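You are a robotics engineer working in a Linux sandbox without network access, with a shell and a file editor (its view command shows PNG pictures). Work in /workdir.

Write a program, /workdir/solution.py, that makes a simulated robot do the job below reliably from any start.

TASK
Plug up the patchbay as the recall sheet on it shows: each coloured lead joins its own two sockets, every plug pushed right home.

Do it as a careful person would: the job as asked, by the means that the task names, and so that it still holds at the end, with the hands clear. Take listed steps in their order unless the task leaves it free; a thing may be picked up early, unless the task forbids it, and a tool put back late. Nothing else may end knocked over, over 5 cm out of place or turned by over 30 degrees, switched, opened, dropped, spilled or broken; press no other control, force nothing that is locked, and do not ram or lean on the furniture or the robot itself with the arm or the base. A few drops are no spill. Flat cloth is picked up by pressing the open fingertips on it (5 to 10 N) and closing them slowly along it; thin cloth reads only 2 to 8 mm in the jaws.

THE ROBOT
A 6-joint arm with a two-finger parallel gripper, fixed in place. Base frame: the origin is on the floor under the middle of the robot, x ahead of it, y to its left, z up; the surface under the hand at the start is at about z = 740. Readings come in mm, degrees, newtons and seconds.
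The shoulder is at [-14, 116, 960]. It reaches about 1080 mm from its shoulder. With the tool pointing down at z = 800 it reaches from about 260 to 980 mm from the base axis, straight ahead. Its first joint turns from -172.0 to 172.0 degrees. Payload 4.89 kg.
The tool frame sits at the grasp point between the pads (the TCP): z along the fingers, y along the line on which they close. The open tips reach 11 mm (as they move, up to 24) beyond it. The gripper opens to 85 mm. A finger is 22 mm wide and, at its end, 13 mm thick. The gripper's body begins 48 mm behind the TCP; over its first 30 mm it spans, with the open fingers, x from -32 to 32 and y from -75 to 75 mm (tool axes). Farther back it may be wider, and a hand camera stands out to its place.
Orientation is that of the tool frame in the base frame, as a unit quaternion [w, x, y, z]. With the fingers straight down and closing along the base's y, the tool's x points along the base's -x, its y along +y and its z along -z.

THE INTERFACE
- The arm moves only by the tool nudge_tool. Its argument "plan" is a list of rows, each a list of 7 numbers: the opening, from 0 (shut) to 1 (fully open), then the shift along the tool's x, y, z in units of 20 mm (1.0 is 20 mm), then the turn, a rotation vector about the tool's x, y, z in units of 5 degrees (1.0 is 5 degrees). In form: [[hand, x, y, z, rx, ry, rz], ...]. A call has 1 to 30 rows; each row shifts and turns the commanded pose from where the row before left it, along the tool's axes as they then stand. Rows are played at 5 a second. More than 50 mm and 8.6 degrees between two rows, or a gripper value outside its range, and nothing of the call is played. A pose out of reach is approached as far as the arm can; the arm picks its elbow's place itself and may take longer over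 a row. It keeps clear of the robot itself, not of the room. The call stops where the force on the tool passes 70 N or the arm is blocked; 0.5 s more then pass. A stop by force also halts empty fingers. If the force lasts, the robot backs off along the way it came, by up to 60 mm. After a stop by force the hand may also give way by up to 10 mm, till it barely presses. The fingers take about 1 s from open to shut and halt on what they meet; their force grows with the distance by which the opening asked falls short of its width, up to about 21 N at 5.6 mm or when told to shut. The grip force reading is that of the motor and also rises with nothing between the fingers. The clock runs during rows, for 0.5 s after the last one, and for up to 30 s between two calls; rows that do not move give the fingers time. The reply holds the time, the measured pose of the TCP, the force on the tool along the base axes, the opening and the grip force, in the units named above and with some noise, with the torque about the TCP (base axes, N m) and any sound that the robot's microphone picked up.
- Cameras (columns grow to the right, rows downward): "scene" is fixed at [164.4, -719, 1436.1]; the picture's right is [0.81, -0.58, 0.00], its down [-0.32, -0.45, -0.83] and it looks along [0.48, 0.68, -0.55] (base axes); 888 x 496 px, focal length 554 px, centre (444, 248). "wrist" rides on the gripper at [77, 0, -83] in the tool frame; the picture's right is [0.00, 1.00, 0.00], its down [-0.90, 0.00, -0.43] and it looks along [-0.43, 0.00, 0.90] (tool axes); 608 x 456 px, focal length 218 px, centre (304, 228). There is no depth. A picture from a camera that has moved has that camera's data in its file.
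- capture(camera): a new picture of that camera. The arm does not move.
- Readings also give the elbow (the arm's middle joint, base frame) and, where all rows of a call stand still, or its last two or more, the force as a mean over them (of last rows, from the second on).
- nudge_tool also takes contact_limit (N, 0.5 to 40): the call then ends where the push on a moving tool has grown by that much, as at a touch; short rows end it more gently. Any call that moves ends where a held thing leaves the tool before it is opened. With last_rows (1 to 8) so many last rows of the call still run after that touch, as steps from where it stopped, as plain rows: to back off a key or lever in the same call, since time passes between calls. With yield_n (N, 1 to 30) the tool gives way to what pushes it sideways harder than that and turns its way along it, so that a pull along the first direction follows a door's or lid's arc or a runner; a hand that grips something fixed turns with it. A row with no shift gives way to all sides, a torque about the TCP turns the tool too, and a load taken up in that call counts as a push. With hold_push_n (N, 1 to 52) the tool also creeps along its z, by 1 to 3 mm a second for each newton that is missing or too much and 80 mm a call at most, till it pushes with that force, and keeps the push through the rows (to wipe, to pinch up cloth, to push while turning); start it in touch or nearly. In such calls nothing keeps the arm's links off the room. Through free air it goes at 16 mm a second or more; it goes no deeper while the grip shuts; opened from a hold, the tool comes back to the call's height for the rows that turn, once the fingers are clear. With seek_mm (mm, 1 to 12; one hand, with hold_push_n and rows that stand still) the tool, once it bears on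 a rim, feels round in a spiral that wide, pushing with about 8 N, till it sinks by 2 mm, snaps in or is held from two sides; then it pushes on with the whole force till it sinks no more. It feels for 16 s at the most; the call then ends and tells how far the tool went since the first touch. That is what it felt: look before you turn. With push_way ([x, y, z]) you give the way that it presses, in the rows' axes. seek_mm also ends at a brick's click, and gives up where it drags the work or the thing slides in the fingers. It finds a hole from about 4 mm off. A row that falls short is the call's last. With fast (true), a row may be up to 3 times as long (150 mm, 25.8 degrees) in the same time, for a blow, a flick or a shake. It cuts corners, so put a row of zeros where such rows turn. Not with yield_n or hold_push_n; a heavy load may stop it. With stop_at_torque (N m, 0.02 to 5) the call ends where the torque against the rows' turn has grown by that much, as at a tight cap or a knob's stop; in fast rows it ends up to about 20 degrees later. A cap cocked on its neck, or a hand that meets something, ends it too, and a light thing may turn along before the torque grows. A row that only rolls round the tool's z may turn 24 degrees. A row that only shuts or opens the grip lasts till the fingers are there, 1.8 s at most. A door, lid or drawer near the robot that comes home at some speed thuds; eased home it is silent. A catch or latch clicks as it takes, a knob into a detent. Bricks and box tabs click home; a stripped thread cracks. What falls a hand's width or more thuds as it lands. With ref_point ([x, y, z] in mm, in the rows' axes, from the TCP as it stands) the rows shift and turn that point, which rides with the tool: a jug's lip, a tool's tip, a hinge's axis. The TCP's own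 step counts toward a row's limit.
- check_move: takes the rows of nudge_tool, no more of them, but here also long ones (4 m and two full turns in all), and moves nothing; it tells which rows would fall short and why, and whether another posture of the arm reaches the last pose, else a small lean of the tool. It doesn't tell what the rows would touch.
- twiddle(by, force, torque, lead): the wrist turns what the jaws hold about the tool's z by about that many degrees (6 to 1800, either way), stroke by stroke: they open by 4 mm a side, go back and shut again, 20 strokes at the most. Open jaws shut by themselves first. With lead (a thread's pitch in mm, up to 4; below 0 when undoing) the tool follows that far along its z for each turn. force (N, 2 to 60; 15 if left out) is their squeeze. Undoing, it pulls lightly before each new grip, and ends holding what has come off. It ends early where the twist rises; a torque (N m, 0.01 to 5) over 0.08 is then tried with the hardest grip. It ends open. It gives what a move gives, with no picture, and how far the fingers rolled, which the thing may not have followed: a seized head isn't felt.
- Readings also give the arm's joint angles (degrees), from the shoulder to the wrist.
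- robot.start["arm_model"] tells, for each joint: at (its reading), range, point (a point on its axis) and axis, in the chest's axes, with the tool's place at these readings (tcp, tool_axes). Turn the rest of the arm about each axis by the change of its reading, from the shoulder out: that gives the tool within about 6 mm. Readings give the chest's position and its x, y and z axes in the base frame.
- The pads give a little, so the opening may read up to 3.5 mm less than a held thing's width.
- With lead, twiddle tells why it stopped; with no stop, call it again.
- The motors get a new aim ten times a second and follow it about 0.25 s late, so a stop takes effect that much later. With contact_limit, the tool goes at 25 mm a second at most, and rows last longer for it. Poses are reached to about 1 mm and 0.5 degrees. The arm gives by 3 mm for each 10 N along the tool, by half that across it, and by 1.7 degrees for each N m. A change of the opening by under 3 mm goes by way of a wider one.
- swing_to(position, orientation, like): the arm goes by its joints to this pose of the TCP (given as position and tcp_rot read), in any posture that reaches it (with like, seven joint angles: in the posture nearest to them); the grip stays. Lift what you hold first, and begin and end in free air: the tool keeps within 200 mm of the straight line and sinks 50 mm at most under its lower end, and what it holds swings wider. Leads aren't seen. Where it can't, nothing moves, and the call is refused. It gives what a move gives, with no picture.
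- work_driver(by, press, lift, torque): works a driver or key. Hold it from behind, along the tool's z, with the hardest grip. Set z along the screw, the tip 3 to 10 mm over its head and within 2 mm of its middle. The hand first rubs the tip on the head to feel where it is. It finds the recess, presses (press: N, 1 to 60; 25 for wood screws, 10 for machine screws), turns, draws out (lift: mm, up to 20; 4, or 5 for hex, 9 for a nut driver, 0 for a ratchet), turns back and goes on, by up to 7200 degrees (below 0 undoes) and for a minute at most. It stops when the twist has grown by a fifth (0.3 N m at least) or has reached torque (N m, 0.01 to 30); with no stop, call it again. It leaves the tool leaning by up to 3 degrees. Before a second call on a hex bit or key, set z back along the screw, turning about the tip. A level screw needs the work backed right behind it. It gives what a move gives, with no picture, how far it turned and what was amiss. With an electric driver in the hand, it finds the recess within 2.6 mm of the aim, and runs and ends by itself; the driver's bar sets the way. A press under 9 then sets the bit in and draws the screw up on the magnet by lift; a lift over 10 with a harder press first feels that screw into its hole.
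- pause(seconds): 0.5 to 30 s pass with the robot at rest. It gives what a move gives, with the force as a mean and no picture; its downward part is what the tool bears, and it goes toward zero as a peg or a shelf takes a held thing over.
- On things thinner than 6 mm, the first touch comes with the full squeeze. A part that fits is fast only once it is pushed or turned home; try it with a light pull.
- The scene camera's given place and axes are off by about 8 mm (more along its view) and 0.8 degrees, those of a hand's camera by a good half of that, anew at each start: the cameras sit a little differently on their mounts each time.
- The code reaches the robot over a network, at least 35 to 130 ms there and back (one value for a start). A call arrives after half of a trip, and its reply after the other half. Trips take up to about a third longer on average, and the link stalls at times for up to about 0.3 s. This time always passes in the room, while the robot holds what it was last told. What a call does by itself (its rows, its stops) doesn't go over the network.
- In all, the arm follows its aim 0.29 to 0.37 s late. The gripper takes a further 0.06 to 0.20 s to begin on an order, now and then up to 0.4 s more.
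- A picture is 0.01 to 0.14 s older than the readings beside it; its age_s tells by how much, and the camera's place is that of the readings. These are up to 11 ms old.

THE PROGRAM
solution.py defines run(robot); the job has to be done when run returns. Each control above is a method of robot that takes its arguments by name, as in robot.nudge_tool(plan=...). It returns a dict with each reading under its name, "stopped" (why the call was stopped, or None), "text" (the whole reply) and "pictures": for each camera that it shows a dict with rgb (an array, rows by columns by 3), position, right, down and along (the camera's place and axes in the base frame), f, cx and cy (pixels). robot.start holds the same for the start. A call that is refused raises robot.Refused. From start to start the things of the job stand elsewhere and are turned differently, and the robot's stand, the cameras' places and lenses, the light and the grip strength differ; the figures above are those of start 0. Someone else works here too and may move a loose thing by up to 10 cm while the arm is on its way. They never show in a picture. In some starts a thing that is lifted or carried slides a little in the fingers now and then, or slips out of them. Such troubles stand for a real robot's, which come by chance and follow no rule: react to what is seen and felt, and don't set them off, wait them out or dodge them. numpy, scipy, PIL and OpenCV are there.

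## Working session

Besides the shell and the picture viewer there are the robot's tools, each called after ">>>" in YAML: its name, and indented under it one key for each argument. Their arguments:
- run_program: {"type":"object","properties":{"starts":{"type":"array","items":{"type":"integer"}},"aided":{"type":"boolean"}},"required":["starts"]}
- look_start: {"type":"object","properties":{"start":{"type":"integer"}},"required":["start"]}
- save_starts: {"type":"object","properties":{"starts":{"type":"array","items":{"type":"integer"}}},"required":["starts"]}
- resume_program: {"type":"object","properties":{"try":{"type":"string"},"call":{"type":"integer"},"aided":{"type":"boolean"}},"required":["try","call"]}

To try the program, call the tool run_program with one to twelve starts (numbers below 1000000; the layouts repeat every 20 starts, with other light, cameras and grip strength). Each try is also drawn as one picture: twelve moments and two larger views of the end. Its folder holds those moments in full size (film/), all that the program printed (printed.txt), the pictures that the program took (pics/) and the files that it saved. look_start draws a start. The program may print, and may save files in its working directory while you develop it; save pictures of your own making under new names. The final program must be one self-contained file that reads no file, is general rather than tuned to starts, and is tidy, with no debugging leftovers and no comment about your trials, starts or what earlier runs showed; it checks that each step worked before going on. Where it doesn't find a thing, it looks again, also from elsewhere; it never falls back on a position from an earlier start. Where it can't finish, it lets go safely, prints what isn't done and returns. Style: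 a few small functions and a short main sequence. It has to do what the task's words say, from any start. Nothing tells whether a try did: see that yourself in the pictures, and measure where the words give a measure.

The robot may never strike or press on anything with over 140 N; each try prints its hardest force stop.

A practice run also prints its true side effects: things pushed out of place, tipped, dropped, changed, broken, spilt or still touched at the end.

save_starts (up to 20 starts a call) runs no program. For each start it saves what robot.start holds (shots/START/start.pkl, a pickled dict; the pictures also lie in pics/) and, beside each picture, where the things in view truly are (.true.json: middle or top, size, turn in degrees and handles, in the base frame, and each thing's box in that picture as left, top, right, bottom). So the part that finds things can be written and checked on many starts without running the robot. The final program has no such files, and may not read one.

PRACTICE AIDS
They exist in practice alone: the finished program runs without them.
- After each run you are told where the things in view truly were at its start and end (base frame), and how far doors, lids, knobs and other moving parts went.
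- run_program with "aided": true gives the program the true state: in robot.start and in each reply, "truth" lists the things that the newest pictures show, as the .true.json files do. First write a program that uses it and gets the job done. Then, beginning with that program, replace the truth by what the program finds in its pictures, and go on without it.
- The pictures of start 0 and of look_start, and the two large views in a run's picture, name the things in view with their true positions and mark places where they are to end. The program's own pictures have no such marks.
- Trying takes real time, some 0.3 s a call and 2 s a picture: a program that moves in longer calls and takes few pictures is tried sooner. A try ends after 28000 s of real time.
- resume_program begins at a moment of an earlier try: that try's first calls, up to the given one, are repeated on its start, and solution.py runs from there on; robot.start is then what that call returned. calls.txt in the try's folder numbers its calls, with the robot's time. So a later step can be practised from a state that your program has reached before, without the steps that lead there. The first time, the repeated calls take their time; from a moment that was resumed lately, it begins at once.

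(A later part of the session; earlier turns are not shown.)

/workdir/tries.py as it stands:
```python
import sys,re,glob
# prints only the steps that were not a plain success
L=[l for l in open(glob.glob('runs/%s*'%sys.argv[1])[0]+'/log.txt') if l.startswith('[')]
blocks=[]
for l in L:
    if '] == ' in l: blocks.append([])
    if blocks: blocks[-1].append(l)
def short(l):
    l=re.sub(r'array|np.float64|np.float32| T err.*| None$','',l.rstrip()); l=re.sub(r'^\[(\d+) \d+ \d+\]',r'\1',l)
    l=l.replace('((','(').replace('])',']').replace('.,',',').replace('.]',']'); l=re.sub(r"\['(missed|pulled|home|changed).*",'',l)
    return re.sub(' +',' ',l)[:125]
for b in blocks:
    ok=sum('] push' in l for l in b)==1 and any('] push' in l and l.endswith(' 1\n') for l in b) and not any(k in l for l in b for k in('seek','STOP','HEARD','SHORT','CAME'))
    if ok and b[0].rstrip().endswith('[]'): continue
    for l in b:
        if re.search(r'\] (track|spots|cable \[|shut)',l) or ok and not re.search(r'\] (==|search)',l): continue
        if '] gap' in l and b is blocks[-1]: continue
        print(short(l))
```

>>> run_program:
  starts: [254,273,297,282,231]

```text
start 254: the program ran to its end; ended at 762 s after 399 calls; force stops 0; side effects: none; picture: runs/027_start254/film.png
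truly, at the start (base frame, mm): green patch lead middle [452.0, 307.0, 743.0]; green jack plug middle [582.0, 331.0, 747.0], turned -90.0 degrees; green jack plug middle [598.0, 287.0, 747.0], turned -90.0 degrees; red patch lead middle [578.0, 374.0, 743.0]; red jack plug middle [723.0, 344.0, 747.0], turned -110.0 degrees; red jack plug middle [693.0, 308.0, 747.0], turned -110.0 degrees; white patch lead middle [447.0, 161.0, 743.0]; white jack plug middle [578.0, 182.0, 747.0], turned -91.0 degrees; white jack plug middle [594.0, 138.0, 747.0], turned -91.0 degrees; yellow patch lead middle [469.0, 32.0, 745.0]; yellow jack plug middle [610.0, 73.0, 747.0], turned -81.0 degrees; yellow jack plug middle [600.0, 45.0, 747.0], turned -78.0 degrees; blue patch lead middle [456.0, -26.0, 744.0]; blue jack plug middle [586.0, -36.0, 747.0], turned -104.0 degrees; blue jack plug middle [599.0, -69.0, 747.0], turned -100.0 degrees; pink patch lead middle [433.0, -148.0, 743.0]
truly, at the end (base frame, mm): green patch lead middle [553.0, 85.0, 812.0]; green jack plug middle [687.0, 81.0, 852.0], turned -89.0 degrees; green jack plug middle [687.0, 107.0, 802.0], turned -89.0 degrees; red patch lead middle [559.0, 71.0, 790.0]; red jack plug middle [686.0, 133.0, 852.0], turned -89.0 degrees; red jack plug middle [689.0, 3.0, 802.0], turned -89.0 degrees; white patch lead middle [553.0, 31.0, 813.0]; white jack plug middle [688.0, 29.0, 852.0], turned -89.0 degrees; white jack plug middle [685.0, 55.0, 802.0], turned -88.0 degrees; yellow patch lead middle [470.0, -15.0, 743.0]; yellow jack plug middle [587.0, 75.0, 747.0], turned -60.0 degrees; yellow jack plug middle [586.0, 45.0, 747.0], turned -55.0 degrees; blue patch lead middle [570.0, -143.0, 803.0]; blue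 jack plug middle [694.0, -205.0, 802.0], turned -89.0 degrees; blue jack plug middle [691.0, -75.0, 852.0], turned -88.0 degrees; pink patch lead middle [564.0, -105.0, 788.0]
plugged 11 tries {2: ['missed', 'missed', 'pulled', 'missed', 'missed', 'pulled', 'missed', 'missed', 'home'], 12: ['changed'], 14: ['pulled', 'home']}
plugged 11 tries {}
plugged 11 tries {}
Not plugged right home: yellow, purple, white

start 273: the program ran to its end; ended at 963 s after 494 calls; force stops 0; side effects: none; picture: runs/027_start273/film.png
truly, at the start (base frame, mm): green patch lead middle [569.0, 418.0, 743.0]; green jack plug middle [702.0, 388.0, 747.0], turned -129.0 degrees; green jack plug middle [686.0, 343.0, 747.0], turned -129.0 degrees; red patch lead middle [545.0, 208.0, 743.0]; red jack plug middle [677.0, 276.0, 747.0], turned -71.0 degrees; red jack plug middle [676.0, 229.0, 747.0], turned -71.0 degrees; white patch lead middle [388.0, 97.0, 743.0]; white jack plug middle [516.0, 130.0, 747.0], turned -86.0 degrees; white jack plug middle [536.0, 87.0, 747.0], turned -86.0 degrees; yellow patch lead middle [382.0, 31.0, 743.0]; yellow jack plug middle [530.0, 40.0, 747.0], turned -95.0 degrees; yellow jack plug middle [511.0, -3.0, 747.0], turned -95.0 degrees; blue patch lead middle [424.0, -72.0, 743.0]; blue jack plug middle [555.0, -52.0, 747.0], turned -91.0 degrees; blue jack plug middle [571.0, -96.0, 747.0], turned -91.0 degrees; pink patch lead middle [396.0, -213.0, 743.0]
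truly, at the end (base frame, mm): green patch lead middle [557.0, 88.0, 806.0]; green jack plug middle [687.0, 77.0, 852.0], turned -100.0 degrees; green jack plug middle [691.0, 102.0, 802.0], turned -99.0 degrees; red patch lead middle [560.0, 90.0, 790.0]; red jack plug middle [695.0, 128.0, 852.0], turned -99.0 degrees; red jack plug middle [674.0, 0.0, 802.0], turned -99.0 degrees; white patch lead middle [553.0, 53.0, 794.0]; white jack plug middle [678.0, 25.0, 852.0], turned -100.0 degrees; white jack plug middle [682.0, 51.0, 802.0], turned -99.0 degrees; yellow patch lead middle [543.0, -40.0, 793.0]; yellow jack plug middle [670.0, -26.0, 852.0], turned 80.0 degrees; yellow jack plug middle [657.0, -103.0, 802.0], turned 80.0 degrees; blue patch lead middle [534.0, -112.0, 808.0]; blue jack plug middle [661.0, -77.0, 852.0], turned -99.0 degrees; blue jack plug middle [639.0, -205.0, 802.0], turned -100.0 degrees; pink patch lead middle [530.0, -67.0, 796.0]
plugged 16 tries {8: ['missed', 'made room', 'missed', 'pulled', 'home'], 12: ['pulled', 'home'], 14: ['pulled', 'made room', 'missed', 'made room', 'home']}
Every lead is plugged as the sheet shows.

start 297: the program ran to its end; ended at 1121 s after 550 calls; force stops 0; side effects: none; picture: runs/027_start297/film.png
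truly, at the start (base frame, mm): green patch lead middle [467.0, 178.0, 745.0]; green jack plug middle [595.0, 144.0, 747.0], turned -115.0 degrees; green jack plug middle [591.0, 96.0, 747.0], turned -117.0 degrees; red patch lead middle [563.0, 116.0, 743.0]; red jack plug middle [710.0, 94.0, 747.0], turned -107.0 degrees; red jack plug middle [682.0, 56.0, 747.0], turned -107.0 degrees; white patch lead middle [491.0, -29.0, 743.0]; white jack plug middle [623.0, -38.0, 747.0], turned -104.0 degrees; white jack plug middle [629.0, -84.0, 747.0], turned -104.0 degrees; yellow patch lead middle [519.0, -116.0, 743.0]; yellow jack plug middle [663.0, -154.0, 747.0], turned -113.0 degrees; yellow jack plug middle [631.0, -189.0, 747.0], turned -113.0 degrees; blue patch lead middle [444.0, -276.0, 743.0]; blue jack plug middle [573.0, -243.0, 747.0], turned -86.0 degrees; blue jack plug middle [592.0, -286.0, 747.0], turned -86.0 degrees; pink patch lead middle [484.0, -335.0, 743.0]
truly, at the end (base frame, mm): green patch lead middle [609.0, -76.0, 816.0]; green jack plug middle [742.0, -78.0, 852.0], turned 91.0 degrees; green jack plug middle [742.0, -52.0, 802.0], turned -90.0 degrees; red patch lead middle [614.0, -85.0, 790.0]; red jack plug middle [742.0, -26.0, 852.0], turned -90.0 degrees; red jack plug middle [741.0, -156.0, 802.0], turned -90.0 degrees; white patch lead middle [607.0, -125.0, 810.0]; white jack plug middle [741.0, -130.0, 852.0], turned -91.0 degrees; white jack plug middle [741.0, -104.0, 802.0], turned -90.0 degrees; yellow patch lead middle [614.0, -199.0, 804.0]; yellow jack plug middle [740.0, -260.0, 802.0], turned -91.0 degrees; yellow jack plug middle [741.0, -182.0, 852.0], turned -90.0 degrees; blue patch lead middle [623.0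, -296.0, 802.0]; blue jack plug middle [740.0, -364.0, 802.0], turned 89.0 degrees; blue jack plug middle [740.0, -235.0, 852.0], turned 90.0 degrees; pink patch lead middle [611.0, -255.0, 791.0]
plugged 16 tries {1: ['made room', 'missed', 'pulled', 'home'], 7: ['missed', 'pulled', 'home'], 8: ['made room', 'missed', 'made room', 'missed', 'pulled', 'home'], 12: ['pulled', 'home'], 14: ['pulled', 'made room', 'home']}
Every lead is plugged as the sheet shows.

start 282: the program ran to its end; ended at 759 s after 383 calls; force stops 0; side effects: none; picture: runs/027_start282/film.png
truly, at the start (base frame, mm): green patch lead middle [453.0, 204.0, 743.0]; green jack plug middle [577.0, 249.0, 747.0], turned -80.0 degrees; green jack plug middle [601.0, 209.0, 747.0], turned -80.0 degrees; red patch lead middle [387.0, 122.0, 743.0]; red jack plug middle [534.0, 142.0, 747.0], turned -91.0 degrees; red jack plug middle [518.0, 98.0, 747.0], turned -91.0 degrees; white patch lead middle [369.0, 48.0, 743.0]; white jack plug middle [505.0, 59.0, 747.0], turned -90.0 degrees; white jack plug middle [509.0, 30.0, 747.0], turned -86.0 degrees; yellow patch lead middle [432.0, -66.0, 745.0]; yellow jack plug middle [579.0, -65.0, 747.0], turned 93.0 degrees; yellow jack plug middle [551.0, -109.0, 749.0], turned 64.0 degrees; blue patch lead middle [418.0, -138.0, 743.0]; blue jack plug middle [551.0, -135.0, 747.0], turned -99.0 degrees; blue jack plug middle [560.0, -180.0, 747.0], turned -99.0 degrees; pink patch lead middle [398.0, -225.0, 743.0]
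truly, at the end (base frame, mm): green patch lead middle [553.0, 73.0, 809.0]; green jack plug middle [680.0, 32.0, 852.0], turned -98.0 degrees; green jack plug middle [684.0, 57.0, 802.0], turned -97.0 degrees; red patch lead middle [558.0, 46.0, 808.0]; red jack plug middle [671.0, -46.0, 802.0], turned -98.0 degrees; red jack plug middle [687.0, 83.0, 852.0], turned -97.0 degrees; white patch lead middle [552.0, 28.0, 800.0]; white jack plug middle [674.0, -20.0, 852.0], turned -98.0 degrees; white jack plug middle [677.0, 6.0, 802.0], turned -97.0 degrees; yellow patch lead middle [534.0, -84.0, 797.0]; yellow jack plug middle [667.0, -72.0, 852.0], turned -97.0 degrees; yellow jack plug middle [657.0, -149.0, 802.0], turned 83.0 degrees; blue patch lead middle [533.0, -170.0, 798.0]; blue jack plug middle [644.0, -252.0, 802.0], turned -98.0 degrees; blue jack plug middle [661.0, -123.0, 852.0], turned -97.0 degrees; pink patch lead middle [528.0, -132.0, 794.0]
plugged 16 tries {12: ['missed', 'home'], 14: ['pulled', 'home']}
Every lead is plugged as the sheet shows.

start 231: the program ran to its end; ended at 810 s after 392 calls; force stops 0; side effects: none; picture: runs/027_start231/film.png
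truly, at the start (base frame, mm): green patch lead middle [402.0, 121.0, 744.0]; green jack plug middle [508.0, 196.0, 747.0], turned -65.0 degrees; green jack plug middle [547.0, 165.0, 747.0], turned -69.0 degrees; red patch lead middle [421.0, 73.0, 745.0]; red jack plug middle [570.0, 80.0, 747.0], turned -92.0 degrees; red jack plug middle [548.0, 40.0, 747.0], turned -94.0 degrees; white patch lead middle [379.0, -45.0, 743.0]; white jack plug middle [507.0, -12.0, 747.0], turned -85.0 degrees; white jack plug middle [527.0, -54.0, 747.0], turned -85.0 degrees; yellow patch lead middle [392.0, -112.0, 743.0]; yellow jack plug middle [540.0, -105.0, 747.0], turned -96.0 degrees; yellow jack plug middle [519.0, -147.0, 747.0], turned -96.0 degrees; blue patch lead middle [411.0, -197.0, 743.0]; blue jack plug middle [544.0, -190.0, 747.0], turned -97.0 degrees; blue jack plug middle [554.0, -236.0, 747.0], turned -97.0 degrees; pink patch lead middle [401.0, -320.0, 743.0]
truly, at the end (base frame, mm): green patch lead middle [518.0, 34.0, 808.0]; green jack plug middle [650.0, 10.0, 852.0], turned -94.0 degrees; green jack plug middle [652.0, 36.0, 802.0], turned -93.0 degrees; red patch lead middle [527.0, 5.0, 808.0]; red jack plug middle [653.0, 62.0, 852.0], turned 87.0 degrees; red jack plug middle [645.0, -68.0, 802.0], turned 86.0 degrees; white patch lead middle [520.0, -10.0, 799.0]; white jack plug middle [647.0, -42.0, 852.0], turned -94.0 degrees; white jack plug middle [648.0, -16.0, 802.0], turned -93.0 degrees; yellow patch lead middle [512.0, -120.0, 789.0]; yellow jack plug middle [643.0, -94.0, 852.0], turned -94.0 degrees; yellow jack plug middle [638.0, -172.0, 802.0], turned -94.0 degrees; blue patch lead middle [514.0, -189.0, 813.0];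 blue jack plug middle [640.0, -146.0, 852.0], turned 87.0 degrees; blue jack plug middle [632.0, -275.0, 802.0], turned 86.0 degrees; pink patch lead middle [511.0, -165.0, 789.0]
plugged 16 tries {10: ['pulled', 'home'], 14: ['pulled', 'home']}
Every lead is plugged as the sheet shows.
```

```bash
cd /workdir; head -3 runs/027_start254/log.txt | cut -c1-300; python3 tries.py 027_start254 | cut -c1-118; grep -E "CAME|GONE" runs/027_start254/log.txt;  grep "\] gap" runs/027_start254/log.txt | head -20 | cut -d']' -f2 | tr '\n' ';'
```

```text
[2 2 5] far [697.2 -57.8 737.2   1.7] 16
[10 14 19] rack [696.7 -62.3 739.    1.2] [-1.4  2.2 -0.8  0.  -0.5  0. ] 14
[16 22 35] places {'red': array([  7., 392.]), 'orange': array([ -89., -189.]), 'yellow': array([-108.,  100.]), 'green': array([-112.,  374.]), 'blue': array([-118.,   15.]), 'purple': array([-105., -306.]), 'pink': array([-140.,  -78.]), 'white': array([29., 95.])}
39 == white 2 0.00 []
41 search (-220, 267) [([ 31, 339, 7], -76, 0.57, (183.0))]
45 second view
45 fit
47 == white 2 0.00 
49 search (31, 339) [([-37, 65, 7], -180, 0.59, (inf)), ([125, 392, 45], 68, 0.55, (208.0))]
53 second view
53 fit
55 == white 2 0.00 
57 search (125, 392) []
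59 search (15, 275) [([126, 329, 45], 68, 0.57, (inf))]
61 gap 2 5.94 0.53
67 down [0. 0.2 1.1] [-0.4 0.1 0.1] 18.00
68 cable shut 3.80 [-159.2 97.1 25.1]
69 SHORT [529.4 30.8 793.3] [421. 29. 834.5] {'contact_limit': 7} [ 2.2 0.5 -0.6]
70 pulled [-165. 97.2 43.9] 3.80 [ 3.6 0.4 -1.3]
73 == white 2 0.00 
75 search (-165, 147) []
77 search (-275, 103) []
79 search (-200, 300) [([ 13, 353, 45], 68, 0.58, (211.0))]
83 second view
83 fit
85 == white 2 0.00 
87 search (13, 353) [([128, 410, 45], 124, 0.56, (184.0))]
91 second view
91 fit
93 == white 2 0.00 
95 search (128, 410) []
97 search (18, 287) []
99 search (-200, 300) [([ 15, 354, 45], 68, 0.58, (487.0))]
105 down [-0.2 -0.6 1.2] [ 0.7 -0.7 0.8] 18.00
106 cable shut 4.00 [-174.6 89.5 25.3]
107 SHORT [513.5 23.6 793.2] [407.1 21.1 839.1] {'contact_limit': 7} [ 3.6 1.2 -0.7]
108 pulled [-181.7 89.8 45.2] 4.00 [ 5.4 1.5 -0.5]
111 == white 2 0.00 
113 search (-182, 140) []
115 search (-292, 98) []
117 search (-200, 300) [([ 52, 371, 7], -36, 0.56, (205.0))]
121 second view
121 fit
123 == white 2 0.00 
125 search (52, 371) [([126, 426, 45], 68, 0.56, (171.0))]
129 second view
129 fit
131 == white 2 0.00 
133 search (126, 426) [([-214, 286, 7], 84, 0.61, (168.0))]
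256 == yellow 12 0.00 []
260 search (-108, 100) [([-115, 121, 7], -140, 0.71, (inf)), ([-97, 145, 7], 12, 0.65, (464.0))]
260 CAME OUT 9
281 == blue 14 0.00 []
285 search (-118, 15) [([-122, 32, 7], -12, 0.92, (325.0))]
291 down [-0.3 0.2 1.2] [1.1 0. 1.3] 18.00
292 cable shut 4.30 [-308.8 30.8 25.2]
295 pulled [-300.8 324.2 45.6] 4.30 [0.1 1. 0.1]
297 == blue 14 0.00 
301 search (-100, 292) [([-85, 320, 7], -4, 0.96, (6.0)), ([-142, 205, 7], -36, 0.95, (314.0))]
[260 488 749] CAME OUT 9
 gap 2 5.94 0.53; gap 5 0.74 0.87; gap 14 0.23 1.00; gap 15 0.42 0.93; gap 6 0.27 1.00; gap 2 0.24 1.00; gap 10 0.36 1.00; gap 11 0.36 0.60; gap 5 1.29 0.80; gap 4 0.37 1.00; gap 2 0.74 1.00; gap 8 0.68 1.00; gap 1 0.69 1.00; gap 10 0.82 1.00; gap 0 0.50 0.80; gap 5 0.43 0.87; gap 14 0.07 1.00; gap 15 0.28 0.87; gap 6 0.10 1.00; gap 2 0.49 1.00;
```

```bash
cd /workdir; wc -l src/*.py; ls runs | tail -20; cat build.sh; cat final.py
```

```text
  139 src/a_geo.py
  242 src/b_see.py
  113 src/c_arm.py
   44 src/d_plan.py
   34 src/dev.py
  530 src/e_job.py
 1102 total
019_start107
019_start109
019_start111
019_start112
019_start114
019_start115
019_start116
019_start118
020_start118
021_start121
021_start122
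021_start123
021_start125
021_start137
021_start138
027_start231
027_start254
027_start273
027_start282
027_start297
cd /workdir; cat src/a_geo.py src/b_see.py src/c_arm.py src/d_plan.py src/e_job.py src/dev.py $1 > solution.py; python3 -m py_compile solution.py && python3 -m pyflakes solution.py 2>/dev/null | head
# builds the final solution.py: the sources without their logging
import re,sys
s=''.join(open('/workdir/src/%s.py'%f).read() for f in('a_geo','b_see','c_arm','d_plan','e_job'))
s=''.join(l for l in s.splitlines(True) if not re.match(r'\s*(log\(|scene\(self\)|print\("plugged")',l)).replace('Spy(robot)','robot')
compile(s,'x','exec'); open(sys.argv[1] if len(sys.argv)>1 else '/workdir/solution.py','w').write(s)
```

```bash
cd /workdir; cat src/a_geo.py src/b_see.py
```

```text
"""Plug up the patchbay as its recall sheet shows.

The hand camera finds the rack and reads the sheet. Then, socket by socket, the hand takes a plug by its barrel, sees
how it sits in the fingers and pushes it in until it snaps home. A lead that lies under others is drawn clear first.
Lengths are in mm, angles in degrees and forces in N.
"""
from functools import cache
from itertools import pairwise, takewhile

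import cv2
import numpy as np
from scipy import ndimage
from scipy.optimize import least_squares, linear_sum_assignment
from scipy.spatial.transform import Rotation

UP = np.array([0.0, 0.0, 1.0])

# The patchbay: two staggered rows of eight sockets, each row beside a light label strip.
PITCH, ROW_GAP, LOW_ROW = 52.0, 50.0, 62.5
SOCKETS = np.array([[0.0, PITCH * (3.75 - i - 0.5 * low), LOW_ROW + ROW_GAP * (1 - low)]
                    for low in (0, 1) for i in range(8)])


def turn(axis, degrees):
    return Rotation.from_euler(axis, degrees, degrees=True).as_matrix()


def wrap(degrees):
    return (degrees + 180) % 360 - 180


def patch_of(xs, ys):
    """The points of a level grid, as offsets."""
    return np.array([(x, y, 0) for x in xs for y in ys], float)


def tool_rot(yaw, tilt):
    """The tool heading `yaw`, its fingers swung forward from straight down by `tilt`."""
    return turn("z", yaw) @ turn("y", -tilt) @ np.diag([-1.0, 1.0, -1.0])


class View:
    """A picture with its camera; `mount` corrects the camera's given place and axes."""

    def __init__(self, picture, mount=np.zeros(6)):
        self.picture, self.rgb, self.f = picture, picture["rgb"], picture["f"]
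        axes = np.column_stack([picture[k] for k in ("right", "down", "along")])
        self.eye = picture["position"] + axes @ mount[:3]
        self.axes = axes @ Rotation.from_rotvec(mount[3:], degrees=True).as_matrix()
        self.centre = np.array([picture["cx"], picture["cy"]]) - 0.5
        self.yaw = np.degrees(np.arctan2(-axes[0, 0], axes[1, 0]))

    def pixel(self, points):
        q = (points - self.eye) @ self.axes
        return self.centre + self.f * q[..., :2] / np.maximum(q[..., 2:], 1e-3)

    def sample(self, image, points):
        uv = self.pixel(points).astype(np.float32)
        return cv2.remap(image, uv[..., 0], uv[..., 1], cv2.INTER_LINEAR)

    def grey(self):
        return self.rgb.astype(np.float32).mean(axis=2)


class Rack:
    """The rack's frame: origin on the table under the middle of the sockets, x into the panel."""

    def __init__(self, pose):
        self.pose, self.origin, self.yaw = np.array(pose), np.array(pose[:3]), pose[3]
        self.axes = turn("z", self.yaw)
        self.inward, self.table = self.axes[:, 0], pose[2]

    def at(self, local):
        return self.origin + np.asarray(local, float) @ self.axes.T

    def local(self, point):
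        return (point - self.origin) @ self.axes


def spot_rack(view, table):
    """Search the table for the two light strips on the dark panel; gives the rack and its contrast."""
    along = np.linspace(-215, 215, 15)
    strips = (LOW_ROW - 14.6, LOW_ROW + ROW_GAP + 14.6)
    light = [(y, z) for y in np.r_[along, [-218, 218] * 3] for z in strips]
    dark = [(y, z) for y in along for z in (30, 75, 100, 142)] + [(y, z) for y in [-229, 229] * 3 for z in strips]
    y, z = np.array(light + dark).T
    grey = cv2.GaussianBlur(view.grey(), (0, 0), 0.7)

    def best(xs, ys, yaws):
        found = []
        for yaw in yaws:
            places = np.stack(np.meshgrid(xs, ys, [table]), -1).reshape(-1, 1, 3)
            seen = np.minimum(view.sample(grey, places + np.column_stack([0 * y, y, z]) @ turn("z", yaw).T), 130)
            score = seen[:, :len(light)].mean(1) - seen[:, len(light):].mean(1)
            found.append((score.max(), *places[score.argmax(), 0], yaw))
        return max(found)

    _, x0, y0, _, yaw = best(np.arange(450, 1100, 8), np.arange(-450, 451, 15), np.arange(-30, 31, 3))
    near = np.arange(-20, 21)
    score, *pose = best(x0 + near, y0 + 2 * near, yaw + near[::2] / 5)
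    return Rack(pose), score


def nut_pattern(step):
    """A socket's hexagonal nut with its dark hole, and the part of it that is compared."""
    y, z = np.meshgrid(*[np.arange(-8, 8.01, step)] * 2)
    flats = np.max([abs(y * np.cos(a) + z * np.sin(a)) for a in np.radians([30, 90, 150])], axis=0)
    nut = cv2.GaussianBlur(((flats < 6.4) & (np.hypot(y, z) > 3.5)).astype(np.float32), (0, 0), 0.5 / step)
    return nut, ((abs(z) < 5.5) & (abs(y) < 8)).astype(np.float32)


def find_nuts(view, rack, reach):
    """The pixels of the empty sockets seen within `reach` mm of where the rack has them."""
    step, grey, found = 0.25, np.sqrt(view.grey()), {}
    nut, mask = nut_pattern(step)
    y, z = np.meshgrid(*[np.arange(-8 - reach, 8.01 + reach, step)] * 2)
    for i, socket in enumerate(SOCKETS):
        points = rack.at(socket + np.stack([0 * y, y, z], -1))
        fit = cv2.matchTemplate(view.sample(grey, points), nut, cv2.TM_CCOEFF_NORMED, mask=mask)
        fit = np.nan_to_num(fit, posinf=0, neginf=0)
        row, col = np.unravel_index(fit.argmax(), fit.shape)
        if fit.max() > 0.75 and 0 < min(row, col) and max(row, col) < len(fit) - 1:
            found[i] = view.pixel(points[row + len(nut) // 2, col + len(nut) // 2])
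    return found


def calibrate(pictures, rack, mount, doubt=(500, 500, 500, 100, 25, 25, 25, 3, 3, 3)):
    """Fit the rack's pose and the hand camera's mount to the sockets in these pictures; counts those seen."""
    x = guess = np.r_[rack.pose, mount]
    for reach in (10, 4):
        nuts = [find_nuts(View(p, x[4:]), Rack(x[:4]), reach) for p in pictures]

        def misses(x):
            places = Rack(x[:4]).at(SOCKETS)
            off = [View(p, x[4:]).pixel(places[list(n)]) - list(n.values()) for p, n in zip(pictures, nuts) if n]
            return np.concatenate([*map(np.ravel, off), (x - guess) / doubt])

        x = least_squares(misses, x, loss="soft_l1", f_scale=0.3).x
    return Rack(x[:4]), x[4:], min(map(len, nuts))


# The leads' hues and how far they may stray; the white lead has none.
HUES = {"red": (1, 14), "orange": (24, 14), "yellow": (47, 14), "green": (134, 22), "blue": (223, 20),
        "purple": (270, 20), "pink": (328, 21)}
COLOURS = [*HUES, "white"]

# A plug along its axis, from the middle of its coloured barrel, and the barrel's radius.
BOOT_END, BARREL_END, BARREL_FRONT, COLLAR, RADIUS = -24.5, -15.1, 14.8, 19.0, 7.0


def hue_and_chroma(rgb):
    hsv = cv2.cvtColor(rgb.astype(np.float32), cv2.COLOR_RGB2HSV)
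    return hsv[..., 0], hsv[..., 1] * hsv[..., 2], hsv[..., 2]


def hue_gap(hue, colour):
    return abs(wrap(hue - HUES[colour][0]))


def grey_gains(pixels):
    """The gains for red, green and blue that turn the bulk of these pixels grey."""
    bulk = np.median(pixels.reshape(-1, 3), axis=0)
    return bulk.mean() / bulk


def read_sheet(view, rack):
    """The sheet's diagram as {colour: (lower socket, upper socket)}; None unless its two rows of dots pair up."""
    y, up = np.meshgrid(np.arange(230.0, -231, -1), np.arange(300.0, 140, -1))
    flat = view.sample(view.rgb, rack.at(np.stack([18 + 0.353 * up, y, 150 + 0.935 * up], -1)))
    hue, chroma, _ = hue_and_chroma(cv2.blur(flat * grey_gains(flat), (7, 7)))
    across = SOCKETS[:, 1] * 48 / PITCH
    lattices = [(np.repeat([row, row + round(62.5 * size)], 8), np.round(col - across * size).astype(int))
                for row in range(30, 85) for col in range(215, 246) for size in (0.96, 0.98, 1, 1.02, 1.04)]
    dots = max(lattices, key=lambda lattice: chroma[lattice].sum())
    hue, chroma = hue[dots], chroma[dots]
    cost = np.array([hue_gap(hue, c) for c in HUES] + [10 * chroma])
    upper, lower = (linear_sum_assignment(cost[:, row:row + 8])[1] + row for row in (0, 8))
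    if cost[range(7), upper[:7]].max() > 35 or abs(wrap(hue[upper] - hue[lower]))[:7].max() > 15:
        return None
    return {c: (int(lower[i]), int(upper[i])) for i, c in enumerate(COLOURS)}


class Paint:
    """How strongly each pixel of a view shows each lead's colour."""

    def __init__(self, view, balance):
        self.view, rgb = view, cv2.GaussianBlur(view.rgb * balance, (0, 0), 0.6)
        _, chroma, value = hue_and_chroma(rgb)
        greys = rgb[(chroma < 0.12 * value) & (value > 50)]
        hue, self.chroma, self.value = hue_and_chroma(rgb * grey_gains(greys))
        glare = cv2.dilate(view.rgb[..., 0], None) > 245
        self.hue = np.where(glare & (hue > 270), np.maximum(hue, 320), hue)  # over-exposed pink reads as purple
        self.around = self.median(51) + 1
        self.dark = np.clip(2.2 - 3 * self.value / self.around, 0, 1)
        self.grey = np.median(greys)

    def median(self, size):
        return cv2.medianBlur(np.uint8(np.clip(self.value, 0, 255)), size).astype(np.float32)

    def strength(self, colour):
        if colour == "white":
            return np.maximum(self.value - 2.5 * self.chroma, 0)
        return self.chroma * np.clip((HUES[colour][1] - hue_gap(self.hue, colour)) / 6, 0, 1)

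    def mask(self, colour, white=0.95):
        if colour == "white":
            lit = np.clip(self.value / 25 - 3, 0, 1)
            return np.clip((self.strength(colour) / self.around - white) / 0.15, 0, 1) * lit
        vivid = 0.12 if colour == "pink" else 0.3
        return np.clip((self.strength(colour) / (self.value + 20) - vivid) / 0.1, 0, 1)

    def cable(self, colour):
        return self.mask(colour, white=1.08)

    def bare(self, but=None):
        """Where nothing but the grey table shows, or the lead of that colour."""
        tinted = np.clip((self.chroma / (self.value + 20) - 0.15) / 0.1, 0, 1)
        uneven = cv2.dilate(np.clip((abs(self.value - self.median(15)) / self.around - 0.15) / 0.1, 0, 1), None)
        bare = (1 - np.max([tinted, uneven, self.cable("white")], axis=0)) * (self.value > 0.3 * self.grey)
        return (np.maximum(bare, cv2.dilate(self.cable(but), np.ones((5, 5)))) if but else bare).astype(np.float32)


class Plug:
    """A plug's pose: the middle of its barrel, and the yaw and rise of its axis in degrees."""

    def __init__(self, colour, pose, score=0.0):
        self.colour, self.pose, self.score = colour, np.array(pose, float), score
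        self.middle, (self.yaw, self.rise) = self.pose[:3], self.pose[3:]
        yaw, rise = np.radians(self.pose[3:])
        self.axis = np.array([np.cos(yaw) * np.cos(rise), np.sin(yaw) * np.cos(rise), np.sin(rise)])
        self.side = np.array([-np.sin(yaw), np.cos(yaw), 0])

    def axes(self):
        return turn("z", self.yaw) @ turn("y", -self.rise)

    def moved(self, rot, shift):
        x, y, z = rot @ self.axis
        angles = np.degrees([np.arctan2(y, x), np.arcsin(z)])
        return Plug(self.colour, [*(rot @ self.middle + shift), *angles], self.score)


def skin(middle, axis, eye, spots):
    """Points on plugs, given as (along the axis, radius, angle from the side that faces the eye)."""
    middle, axis = middle[..., None, :], axis[..., None, :]
    across = np.cross(axis, eye - middle)
    across /= np.linalg.norm(across, axis=-1, keepdims=True)
    along, radius, angle = spots.T[..., None]
    angle = np.radians(angle)
    return middle + along * axis + radius * (np.cos(angle) * np.cross(across, axis) + np.sin(angle) * across)


# Spots, as for skin(), on the coloured barrel, the black boot, the cable, and where the colour must not show.
LOOK_SPOTS = [[(s, RADIUS, a) for s in (-10, -5, 0, 5, 10, 13) for a in (-40, 0, 40)],
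              [(s, 3.5, a) for s in (-22, -20, -18) for a in (-15, 15)],
              [(s, 2.5, 0) for s in (-29, -32, -35)],
              [(s, 10, a) for s in (-8, 0, 8) for a in (-90, 90)] + [(17.5, RADIUS, 0)]
              + [(s, 3, 0) for s in (26, 32, 40)]]


def likeness(paint, mask, middles, axes):
    """From 0 to 1, how much the picture looks like a plug of the mask's colour at each pose."""
    view = paint.view
    barrel, boot, cable, bare = (
        view.sample(image, skin(middles, axes, view.eye, np.array(spots, float))).mean(-1)
        for image, spots in zip((mask, paint.dark * (1 - mask), mask, mask), LOOK_SPOTS))
    return barrel * (0.3 + 0.7 * boot) * (0.7 + 0.3 * cable) * (1 - 0.9 * bare)


def shows(paint, plug):
    """Whether the picture has the plug's colour where its barrel should be."""
    barrel = skin(plug.middle[None], plug.axis, paint.view.eye, np.array(LOOK_SPOTS[0], float))
    return paint.view.sample(paint.mask(plug.colour), barrel).mean() > 0.6


def find_plugs(paint, colour, height):
    """The plugs of this colour that lie about level at this height, the likeliest first."""
    view, mask = paint.view, paint.mask(colour)
    x, y = np.meshgrid(np.arange(-120, 300, 1.5), np.arange(-330, 330, 1.5))
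    ground = np.array([*view.eye[:2], height]) + np.stack([x, y, 0 * x], -1) @ turn("z", view.yaw).T
    thick = cv2.blur(view.sample(mask, ground), (7, 7))
    middles = ground[(thick > 0.7) & (np.linalg.norm(ground - view.eye, axis=-1) < 1.9 * (view.eye[2] - height))]
    middles = middles[::len(middles) // 2500 + 1]
    if not len(middles):
        return []
    yaws = np.arange(-180, 180, 8)
    scores = np.array([likeness(paint, mask, middles, turn("z", yaw)[:, 0]) for yaw in yaws])
    plugs = []
    while scores.max() > 0.4 and len(plugs) < 4:
        k, i = np.unravel_index(scores.argmax(), scores.shape)
        plugs.append(Plug(colour, [*middles[i], yaws[k], 0], scores.max()))
        scores[:, np.linalg.norm(middles - middles[i], axis=1) < 12] = 0
    return plugs


# Points on the edges of a plug's colour, as for skin(), each with its way out along and across the axis.
EDGES = np.array([(s, RADIUS, a, 0, 1) for s in np.linspace(-11, 13, 9) for a in (-90, 90)]
                 + [(BARREL_FRONT, RADIUS, a, 1, 0) for a in np.linspace(-40, 40, 7)]
                 + [(BARREL_END, 4.2, a, -1, 0) for a in np.linspace(-30, 30, 5)]
                 + [(BOOT_END, 2.6, a, 1, 0) for a in (-20, 0, 20)])
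ENDS = EDGES[:, 3] != 0
REAR = ENDS & (EDGES[:, 0] < 0)


def outline(plug, eye):
    """The edge points of a plug as seen from `eye`, and points 1 mm outside of these."""
    graze = np.degrees(np.arccos(RADIUS / max(np.linalg.norm(np.cross(plug.axis, eye - plug.middle)), 20)))
    inside = np.column_stack([EDGES[:, :2], np.clip(EDGES[:, 2], -graze, graze)])
    outside = inside + np.pad(EDGES[:, 3:], ((0, 0), (0, 1)))
    return skin(plug.middle, plug.axis, eye, inside), skin(plug.middle, plug.axis, eye, outside)


def find_edges(paint, strength, plug, reach):
    """For each outline point: the nearby pixel where the colour ends, the way out there, and whether it is sharp."""
    inner, outer = (paint.view.pixel(p) for p in outline(plug, paint.view.eye))
    scale = paint.view.f / np.linalg.norm(plug.middle - paint.view.eye)
    way = (outer - inner) / np.linalg.norm(outer - inner, axis=1, keepdims=True)
    steps = np.arange(-reach * scale - 1, reach * scale + 1, 0.1)
    line = inner[:, None] + steps[:, None] * way[:, None]
    profile = ndimage.map_coordinates(strength, [line[..., 1], line[..., 0]], order=1)
    fall = -ndimage.gaussian_filter1d(profile, 6, order=1, mode="nearest")
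    best = (fall * np.exp(-0.5 * (steps / (reach * scale)) ** 2)).argmax(1)
    for _ in range(8):
        best = np.clip(best + np.sign(np.gradient(fall, axis=1)[range(len(best)), best]).astype(int), 0, len(steps) - 1)
    sharp = (fall[range(len(best)), best] > 0.006 * profile.max(1) + 0.1) & (best > 3) & (best < len(steps) - 4)
    bleed = 0.07 if plug.colour == "white" else 0.28
    return inner + (steps[best, None] + bleed) * way, way, sharp


def fit_plug(paints, guess, doubt, used=np.full(len(EDGES), True)):
    """Fit a plug's outline to the views, trusting the guess within `doubt`; its score is the share that fits."""
    plug, strengths = guess, [p.strength(guess.colour) for p in paints]
    used, doubt = np.tile(used, len(paints)), np.array(doubt, float)
    for reach in (5, 2.5, 1.5):
        edges = [find_edges(p, s, plug, reach) for p, s in zip(paints, strengths)]
        sharp = np.concatenate([e[2] for e in edges]) & used

        def misses(pose):
            off = [((p.view.pixel(outline(Plug(None, pose), p.view.eye)[0]) - at) * way).sum(1)
                   for p, (at, way, _) in zip(paints, edges)]
            return np.r_[np.concatenate(off)[sharp], 0.5 * (pose - guess.pose) / doubt]

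        fit = least_squares(misses, plug.pose, loss="cauchy", f_scale=0.4 * reach, x_scale=doubt, max_nfev=25)
        plug = Plug(guess.colour, fit.x, (abs(fit.fun[:-5]) < 0.8).sum() / used.sum())
    return plug


def locate(far, plug, near, candidates, table):
    """A plug found in the far view, measured together with the one in the near view that matches it; or None."""
    matches = []
    for other in candidates:
        rays = np.column_stack([plug.middle - far.view.eye, near.view.eye - other.middle])
        along = np.linalg.lstsq(rays, near.view.eye - far.view.eye, rcond=None)[0]
        miss = np.linalg.norm(rays @ along - near.view.eye + far.view.eye)
        middle = near.view.eye - along[1] * rays[:, 1]
        if miss < 6 and -8 < middle[2] - table < 80:
            matches.append((miss + 0.1 * (middle[2] - table), [*middle, other.yaw, 0]))
    if not matches:
        return None
    plug = fit_plug([far, near], Plug(plug.colour, min(matches)[1]), [6, 6, 6, 12, 6])
    return plug if plug.score > 0.5 else None


def find_cable(paint, colour, height):
    """Places where this lead lies with bare table on both sides: the points, their yaws and how clear they are."""
    view, mask, bare = paint.view, paint.cable(colour), paint.bare()
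    ground = [*view.eye[:2], height] + patch_of(range(-80, 250, 2), range(-250, 250, 2)) @ turn("z", view.yaw).T
    seen = view.sample(mask, ground.reshape(-1, 250, 3))
    wide = cv2.dilate(np.uint8(cv2.blur(seen, (15, 15)) > 0.8), np.ones((61, 61)))
    points = ground[((seen > 0.6) & (wide == 0)).ravel()]
    points = np.r_[ground[:1], points[::len(points) // 3000 + 1]]
    line, pad = patch_of(range(-12, 13, 4), [0]), patch_of(range(-12, 13, 6), (8, 12, 16, 20, 24))
    yaws = np.arange(-90, 90, 10)
    scores = np.prod([[view.sample(image, points[:, None] + offsets @ turn("z", yaw).T).mean(1) for yaw in yaws]
                      for image, offsets in ((mask, line), (bare, pad), (bare, -pad))], axis=0)
    return points, yaws[scores.argmax(0)], scores.max(0)


def off_far_end(points, root):
    """How far each point of a cable is from the place just short of its farthest reach from `root`."""
    reach = np.linalg.norm(points - root, axis=1)
    return abs(reach - reach.max() + 20)
```

```bash
cd /workdir; cat src/c_arm.py src/d_plan.py src/dev.py
```

```text
# The hand's forward tilt on a plug, its sideways lean under a taken socket, and its openings round a plug.
TILT, ROLL, OPEN, NARROW = 20.0, 38.0, 22.0, 18.0
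# Where a plug sits in the hand, in level axes at the TCP, and the corners of the hand in its own axes.
GRIP = Plug(None, [5.0, 0, -20.5, 0, 0])
HAND = np.array([(x, side * y, z) for side in (-1, 1) for x, y, z in [
    (-11, 25, 22), (11, 25, 22), (-18, 50, -25), (18, 50, -25), (-32, 45, -48), (32, 45, -48), (100, 45, -75)]])


def hand_pose(grip, plug, roll=0.0):
    """The TCP's pose that puts a plug, held as in `grip`, at the pose of `plug`, the hand leaning right by `roll`."""
    level = plug.axes() @ turn("x", roll) @ grip.axes().T
    return plug.middle - level @ grip.middle, level @ tool_rot(0, TILT)


def wrist_at(pos, rot):
    """Where the arm's wrist is at this pose, from the first joint's axis at shoulder height."""
    return pos - 242 * rot[:, 2] - [60, 0, 960]


def in_reach(pos, rot):
    """The position, drawn in toward the robot if the arm can't stretch that far."""
    wrist = wrist_at(pos, rot)
    most = np.hypot(100 + np.sqrt(805 ** 2 - wrist[2] ** 2), 134)
    return pos - max(1 - most / np.hypot(*wrist[:2]), 0) * wrist * [1, 1, 0]


def heading_of(rot):
    return np.degrees(np.arctan2(-rot[0, 1], rot[1, 1]))


def twist_at(pos, rot):
    """The angle of the arm's last joint at this pose."""
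    x, y, _ = wrist_at(pos, rot)
    return wrap(heading_of(rot) + np.degrees(np.arctan2(134, np.hypot(x, y)) - np.arctan2(y, x)))


def can_reach(pos, rot):
    return np.allclose(in_reach(pos, rot), pos) and np.hypot(*pos[:2]) > 290 and abs(twist_at(pos, rot)) < 163


def the_long_way(poses):
    """The poses after the first, with one put between two wherever the last joint has far to turn."""
    for (pos, rot), (next_pos, next_rot) in pairwise(poses):
        twist = twist_at(next_pos, next_rot) - twist_at(pos, rot)
        if abs(twist) > 140:
            yield (pos + next_pos) / 2, turn("z", twist / 2) @ rot
        yield next_pos, next_rot


class Arm:
    """The arm's latest readings, and straight moves of the TCP in the base frame."""

    def __init__(self, robot):
        self.robot, self.opening, self.snaps = robot, 85.0, 0
        self.note(robot.start)
        picture, level = robot.start["pictures"]["wrist"], tool_rot(0, TILT) @ self.rot.T
        self.camera = {k: level @ picture[k] for k in ("right", "down", "along")}
        self.camera["position"] = level @ (picture["position"] - self.pos)

    def note(self, reply):
        w, x, y, z = reply["tcp_rot"]
        self.pos, self.rot = np.array(reply["position"]), Rotation.from_quat([x, y, z, w]).as_matrix()
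        self.force, self.width = np.array(reply["ft_force"]), reply["grip_width"]
        self.snaps += "snap" in str(reply.get("heard"))
        return reply

    def play(self, rows, **options):
        """Play rows; False if the robot stopped them."""
        return not self.note(self.robot.nudge_tool(plan=rows, **options))["stopped"]

    def follow(self, poses, step=30.0, still=0, **options):
        """Go straight from pose to pose in rows of at most `step` mm; False if stopped or fallen short."""
        rows, ends, pos, rot = [], [], self.pos, self.rot
        for next_pos, next_rot in the_long_way([(pos, rot), *poses]):
            way = in_reach(next_pos, next_rot) - pos
            twist = Rotation.from_matrix(rot.T @ next_rot).as_rotvec(degrees=True)
            count = int(np.ceil(max(np.linalg.norm(way) / step, np.linalg.norm(twist) / 8, 1)))
            for i in range(count):
                along = Rotation.from_rotvec(-twist * i / count, degrees=True).apply(rot.T @ way)
                rows.append([self.opening / 85, *(along / count / 20).tolist(), *(twist / count / 5).tolist()])
                ends.append(pos + way * (i + 1) / count)
            pos, rot = pos + way, next_rot
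        rows += [[self.opening / 85, 0, 0, 0, 0, 0, 0]] * still
        ends += [pos] * still
        for i in range(0, len(rows), 30):
            if not self.play(rows[i:i + 30], **options) or np.linalg.norm(self.pos - ends[:i + 30][-1]) > 15:
                log("   SHORT", self.pos, ends[:i + 30][-1], options, self.force) if options.get("step") != 2 and np.linalg.norm(self.pos - ends[:i + 30][-1]) > 25 else None
                return False
        return True

    def move(self, pos, rot=None, **options):
        return self.follow([(pos, self.rot if rot is None else rot)], **options)

    def settle(self, pos, rot):
        """Go to a pose and correct what the readings still show amiss."""
        for _ in range(4):
            self.move(pos, rot, step=10, still=1)
            if np.linalg.norm(self.pos - pos) < 0.6:
                break

    def relax(self):
        """Give way to the force on the tool."""
        if np.linalg.norm(self.force) > 3:
            self.move(self.pos + 0.15 * self.force, still=1)

    def grip(self, opening):
        self.opening = opening
        self.follow([], still=2)

    def picture(self):
        return self.robot.capture(camera="wrist")["pictures"]["wrist"]


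# How far from the panel the loops of plugged leads reach.
LOOPS = 255


def lean_for(socket, taken):
    """How far the hand must lean to reach a socket past the plugs that are in; None if it can't."""
    steps = {round((SOCKETS[socket, 1] - SOCKETS[s, 1]) / (PITCH / 2)) for s in taken}
    if socket < 8 or not steps & {-1, 1}:
        return 0.0
    return next((way * ROLL for way in (1, -1) if not steps & {way, 2 * way, 3 * way}), None)


def covered(place, patch, taken, margin):
    """How many of the leads that hang from the taken sockets pass over a place on the table."""
    spans = ([SOCKETS[s, 1] for s in ends if s in taken] for ends in patch.values())
    return sum(place[0] > -LOOPS and min(ys) - margin < place[1] < max(ys) + margin for ys in spans if ys)


def plan(patch, places, plugged, given_up):
    """The steps (colour, socket, lean) that leave the fewest leads half plugged or buried under others."""
    def next_socket(colour, taken):
        return next((s for s in patch[colour] if s not in taken and s not in given_up), None)

    @cache
    def best(taken, waiting):
        options = [(1000 * (16 - len(taken)), ())]
        for colour in patch:
            socket, others = next_socket(colour, taken), tuple(c for c in waiting if c != colour)
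            if socket is None or (lean := lean_for(socket, taken)) is None or len(others) == len(waiting) > 1:
                continue
            cost = 20 * len(others) + 10 * bool(lean)
            if colour in waiting:
                cost += 25 * (colour != waiting[-1])
            else:
                cost += sum(10 * covered(places[colour], patch, taken, margin) ** 0.5 for margin in (0, 20, 40))
                cost += 40 * covered(SOCKETS[socket], patch, taken, 0)
            half_done = next_socket(colour, taken | {socket}) is not None
            rest, steps = best(taken | {socket}, (*others, colour) if half_done else others)
            options.append((cost + rest, ((colour, socket, lean), *steps)))
        return min(options)

    return best(frozenset(plugged), tuple(c for c in plugged.values() if next_socket(c, plugged) is not None))[1]


import pickle, time, sys
np.set_printoptions(precision=1, suppress=True, linewidth=200)
T0 = time.time()
LOG = open("log.txt", "w")
DEV = {"truth": None, "n": 0, "calls": 0, "t": 0}
def log(*a):
    print("[%d %.0f %.0f]" % (DEV["calls"], DEV["t"], time.time()-T0), *[("%.2f" % x if isinstance(x, float) else x) for x in a], file=LOG, flush=True)
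def truth(plug):
    best = None
    for t in DEV["truth"] or []:
        if t["name"] == plug.colour + " jack plug":
            d = plug.middle + 12 * plug.axis - t["centre"]
            if np.linalg.norm(d) < 20:
                best = "T err %s yaw %.1f tilt %s" % (plug.axes().T @ d, (plug.yaw - t.get("yaw", 0)) % 180 - 90, t.get("tilt"))
    return best
class Spy:
    def __init__(s, robot):
        s.r = robot; s.start = robot.start; s.Refused = robot.Refused
    def __getattr__(s, name):
        f = getattr(s.r, name)
        def g(**k):
            r = f(**k); DEV["calls"] += 1; DEV["text"] = r.get("text", ""); DEV["t"] = r.get("t", DEV["t"])
            if name == "capture":
                DEV["truth"] = r.get("truth")
            if r.get("heard") and r.get("heard") != "snap":
                log("   HEARD", r.get("heard"))
            if r.get("stopped") and "as much as was asked" not in r["stopped"]:
                log("   STOP", r["stopped"][:75])
            return r
        return g
def scene(job):
    job.arm.robot.capture(camera="scene")
```

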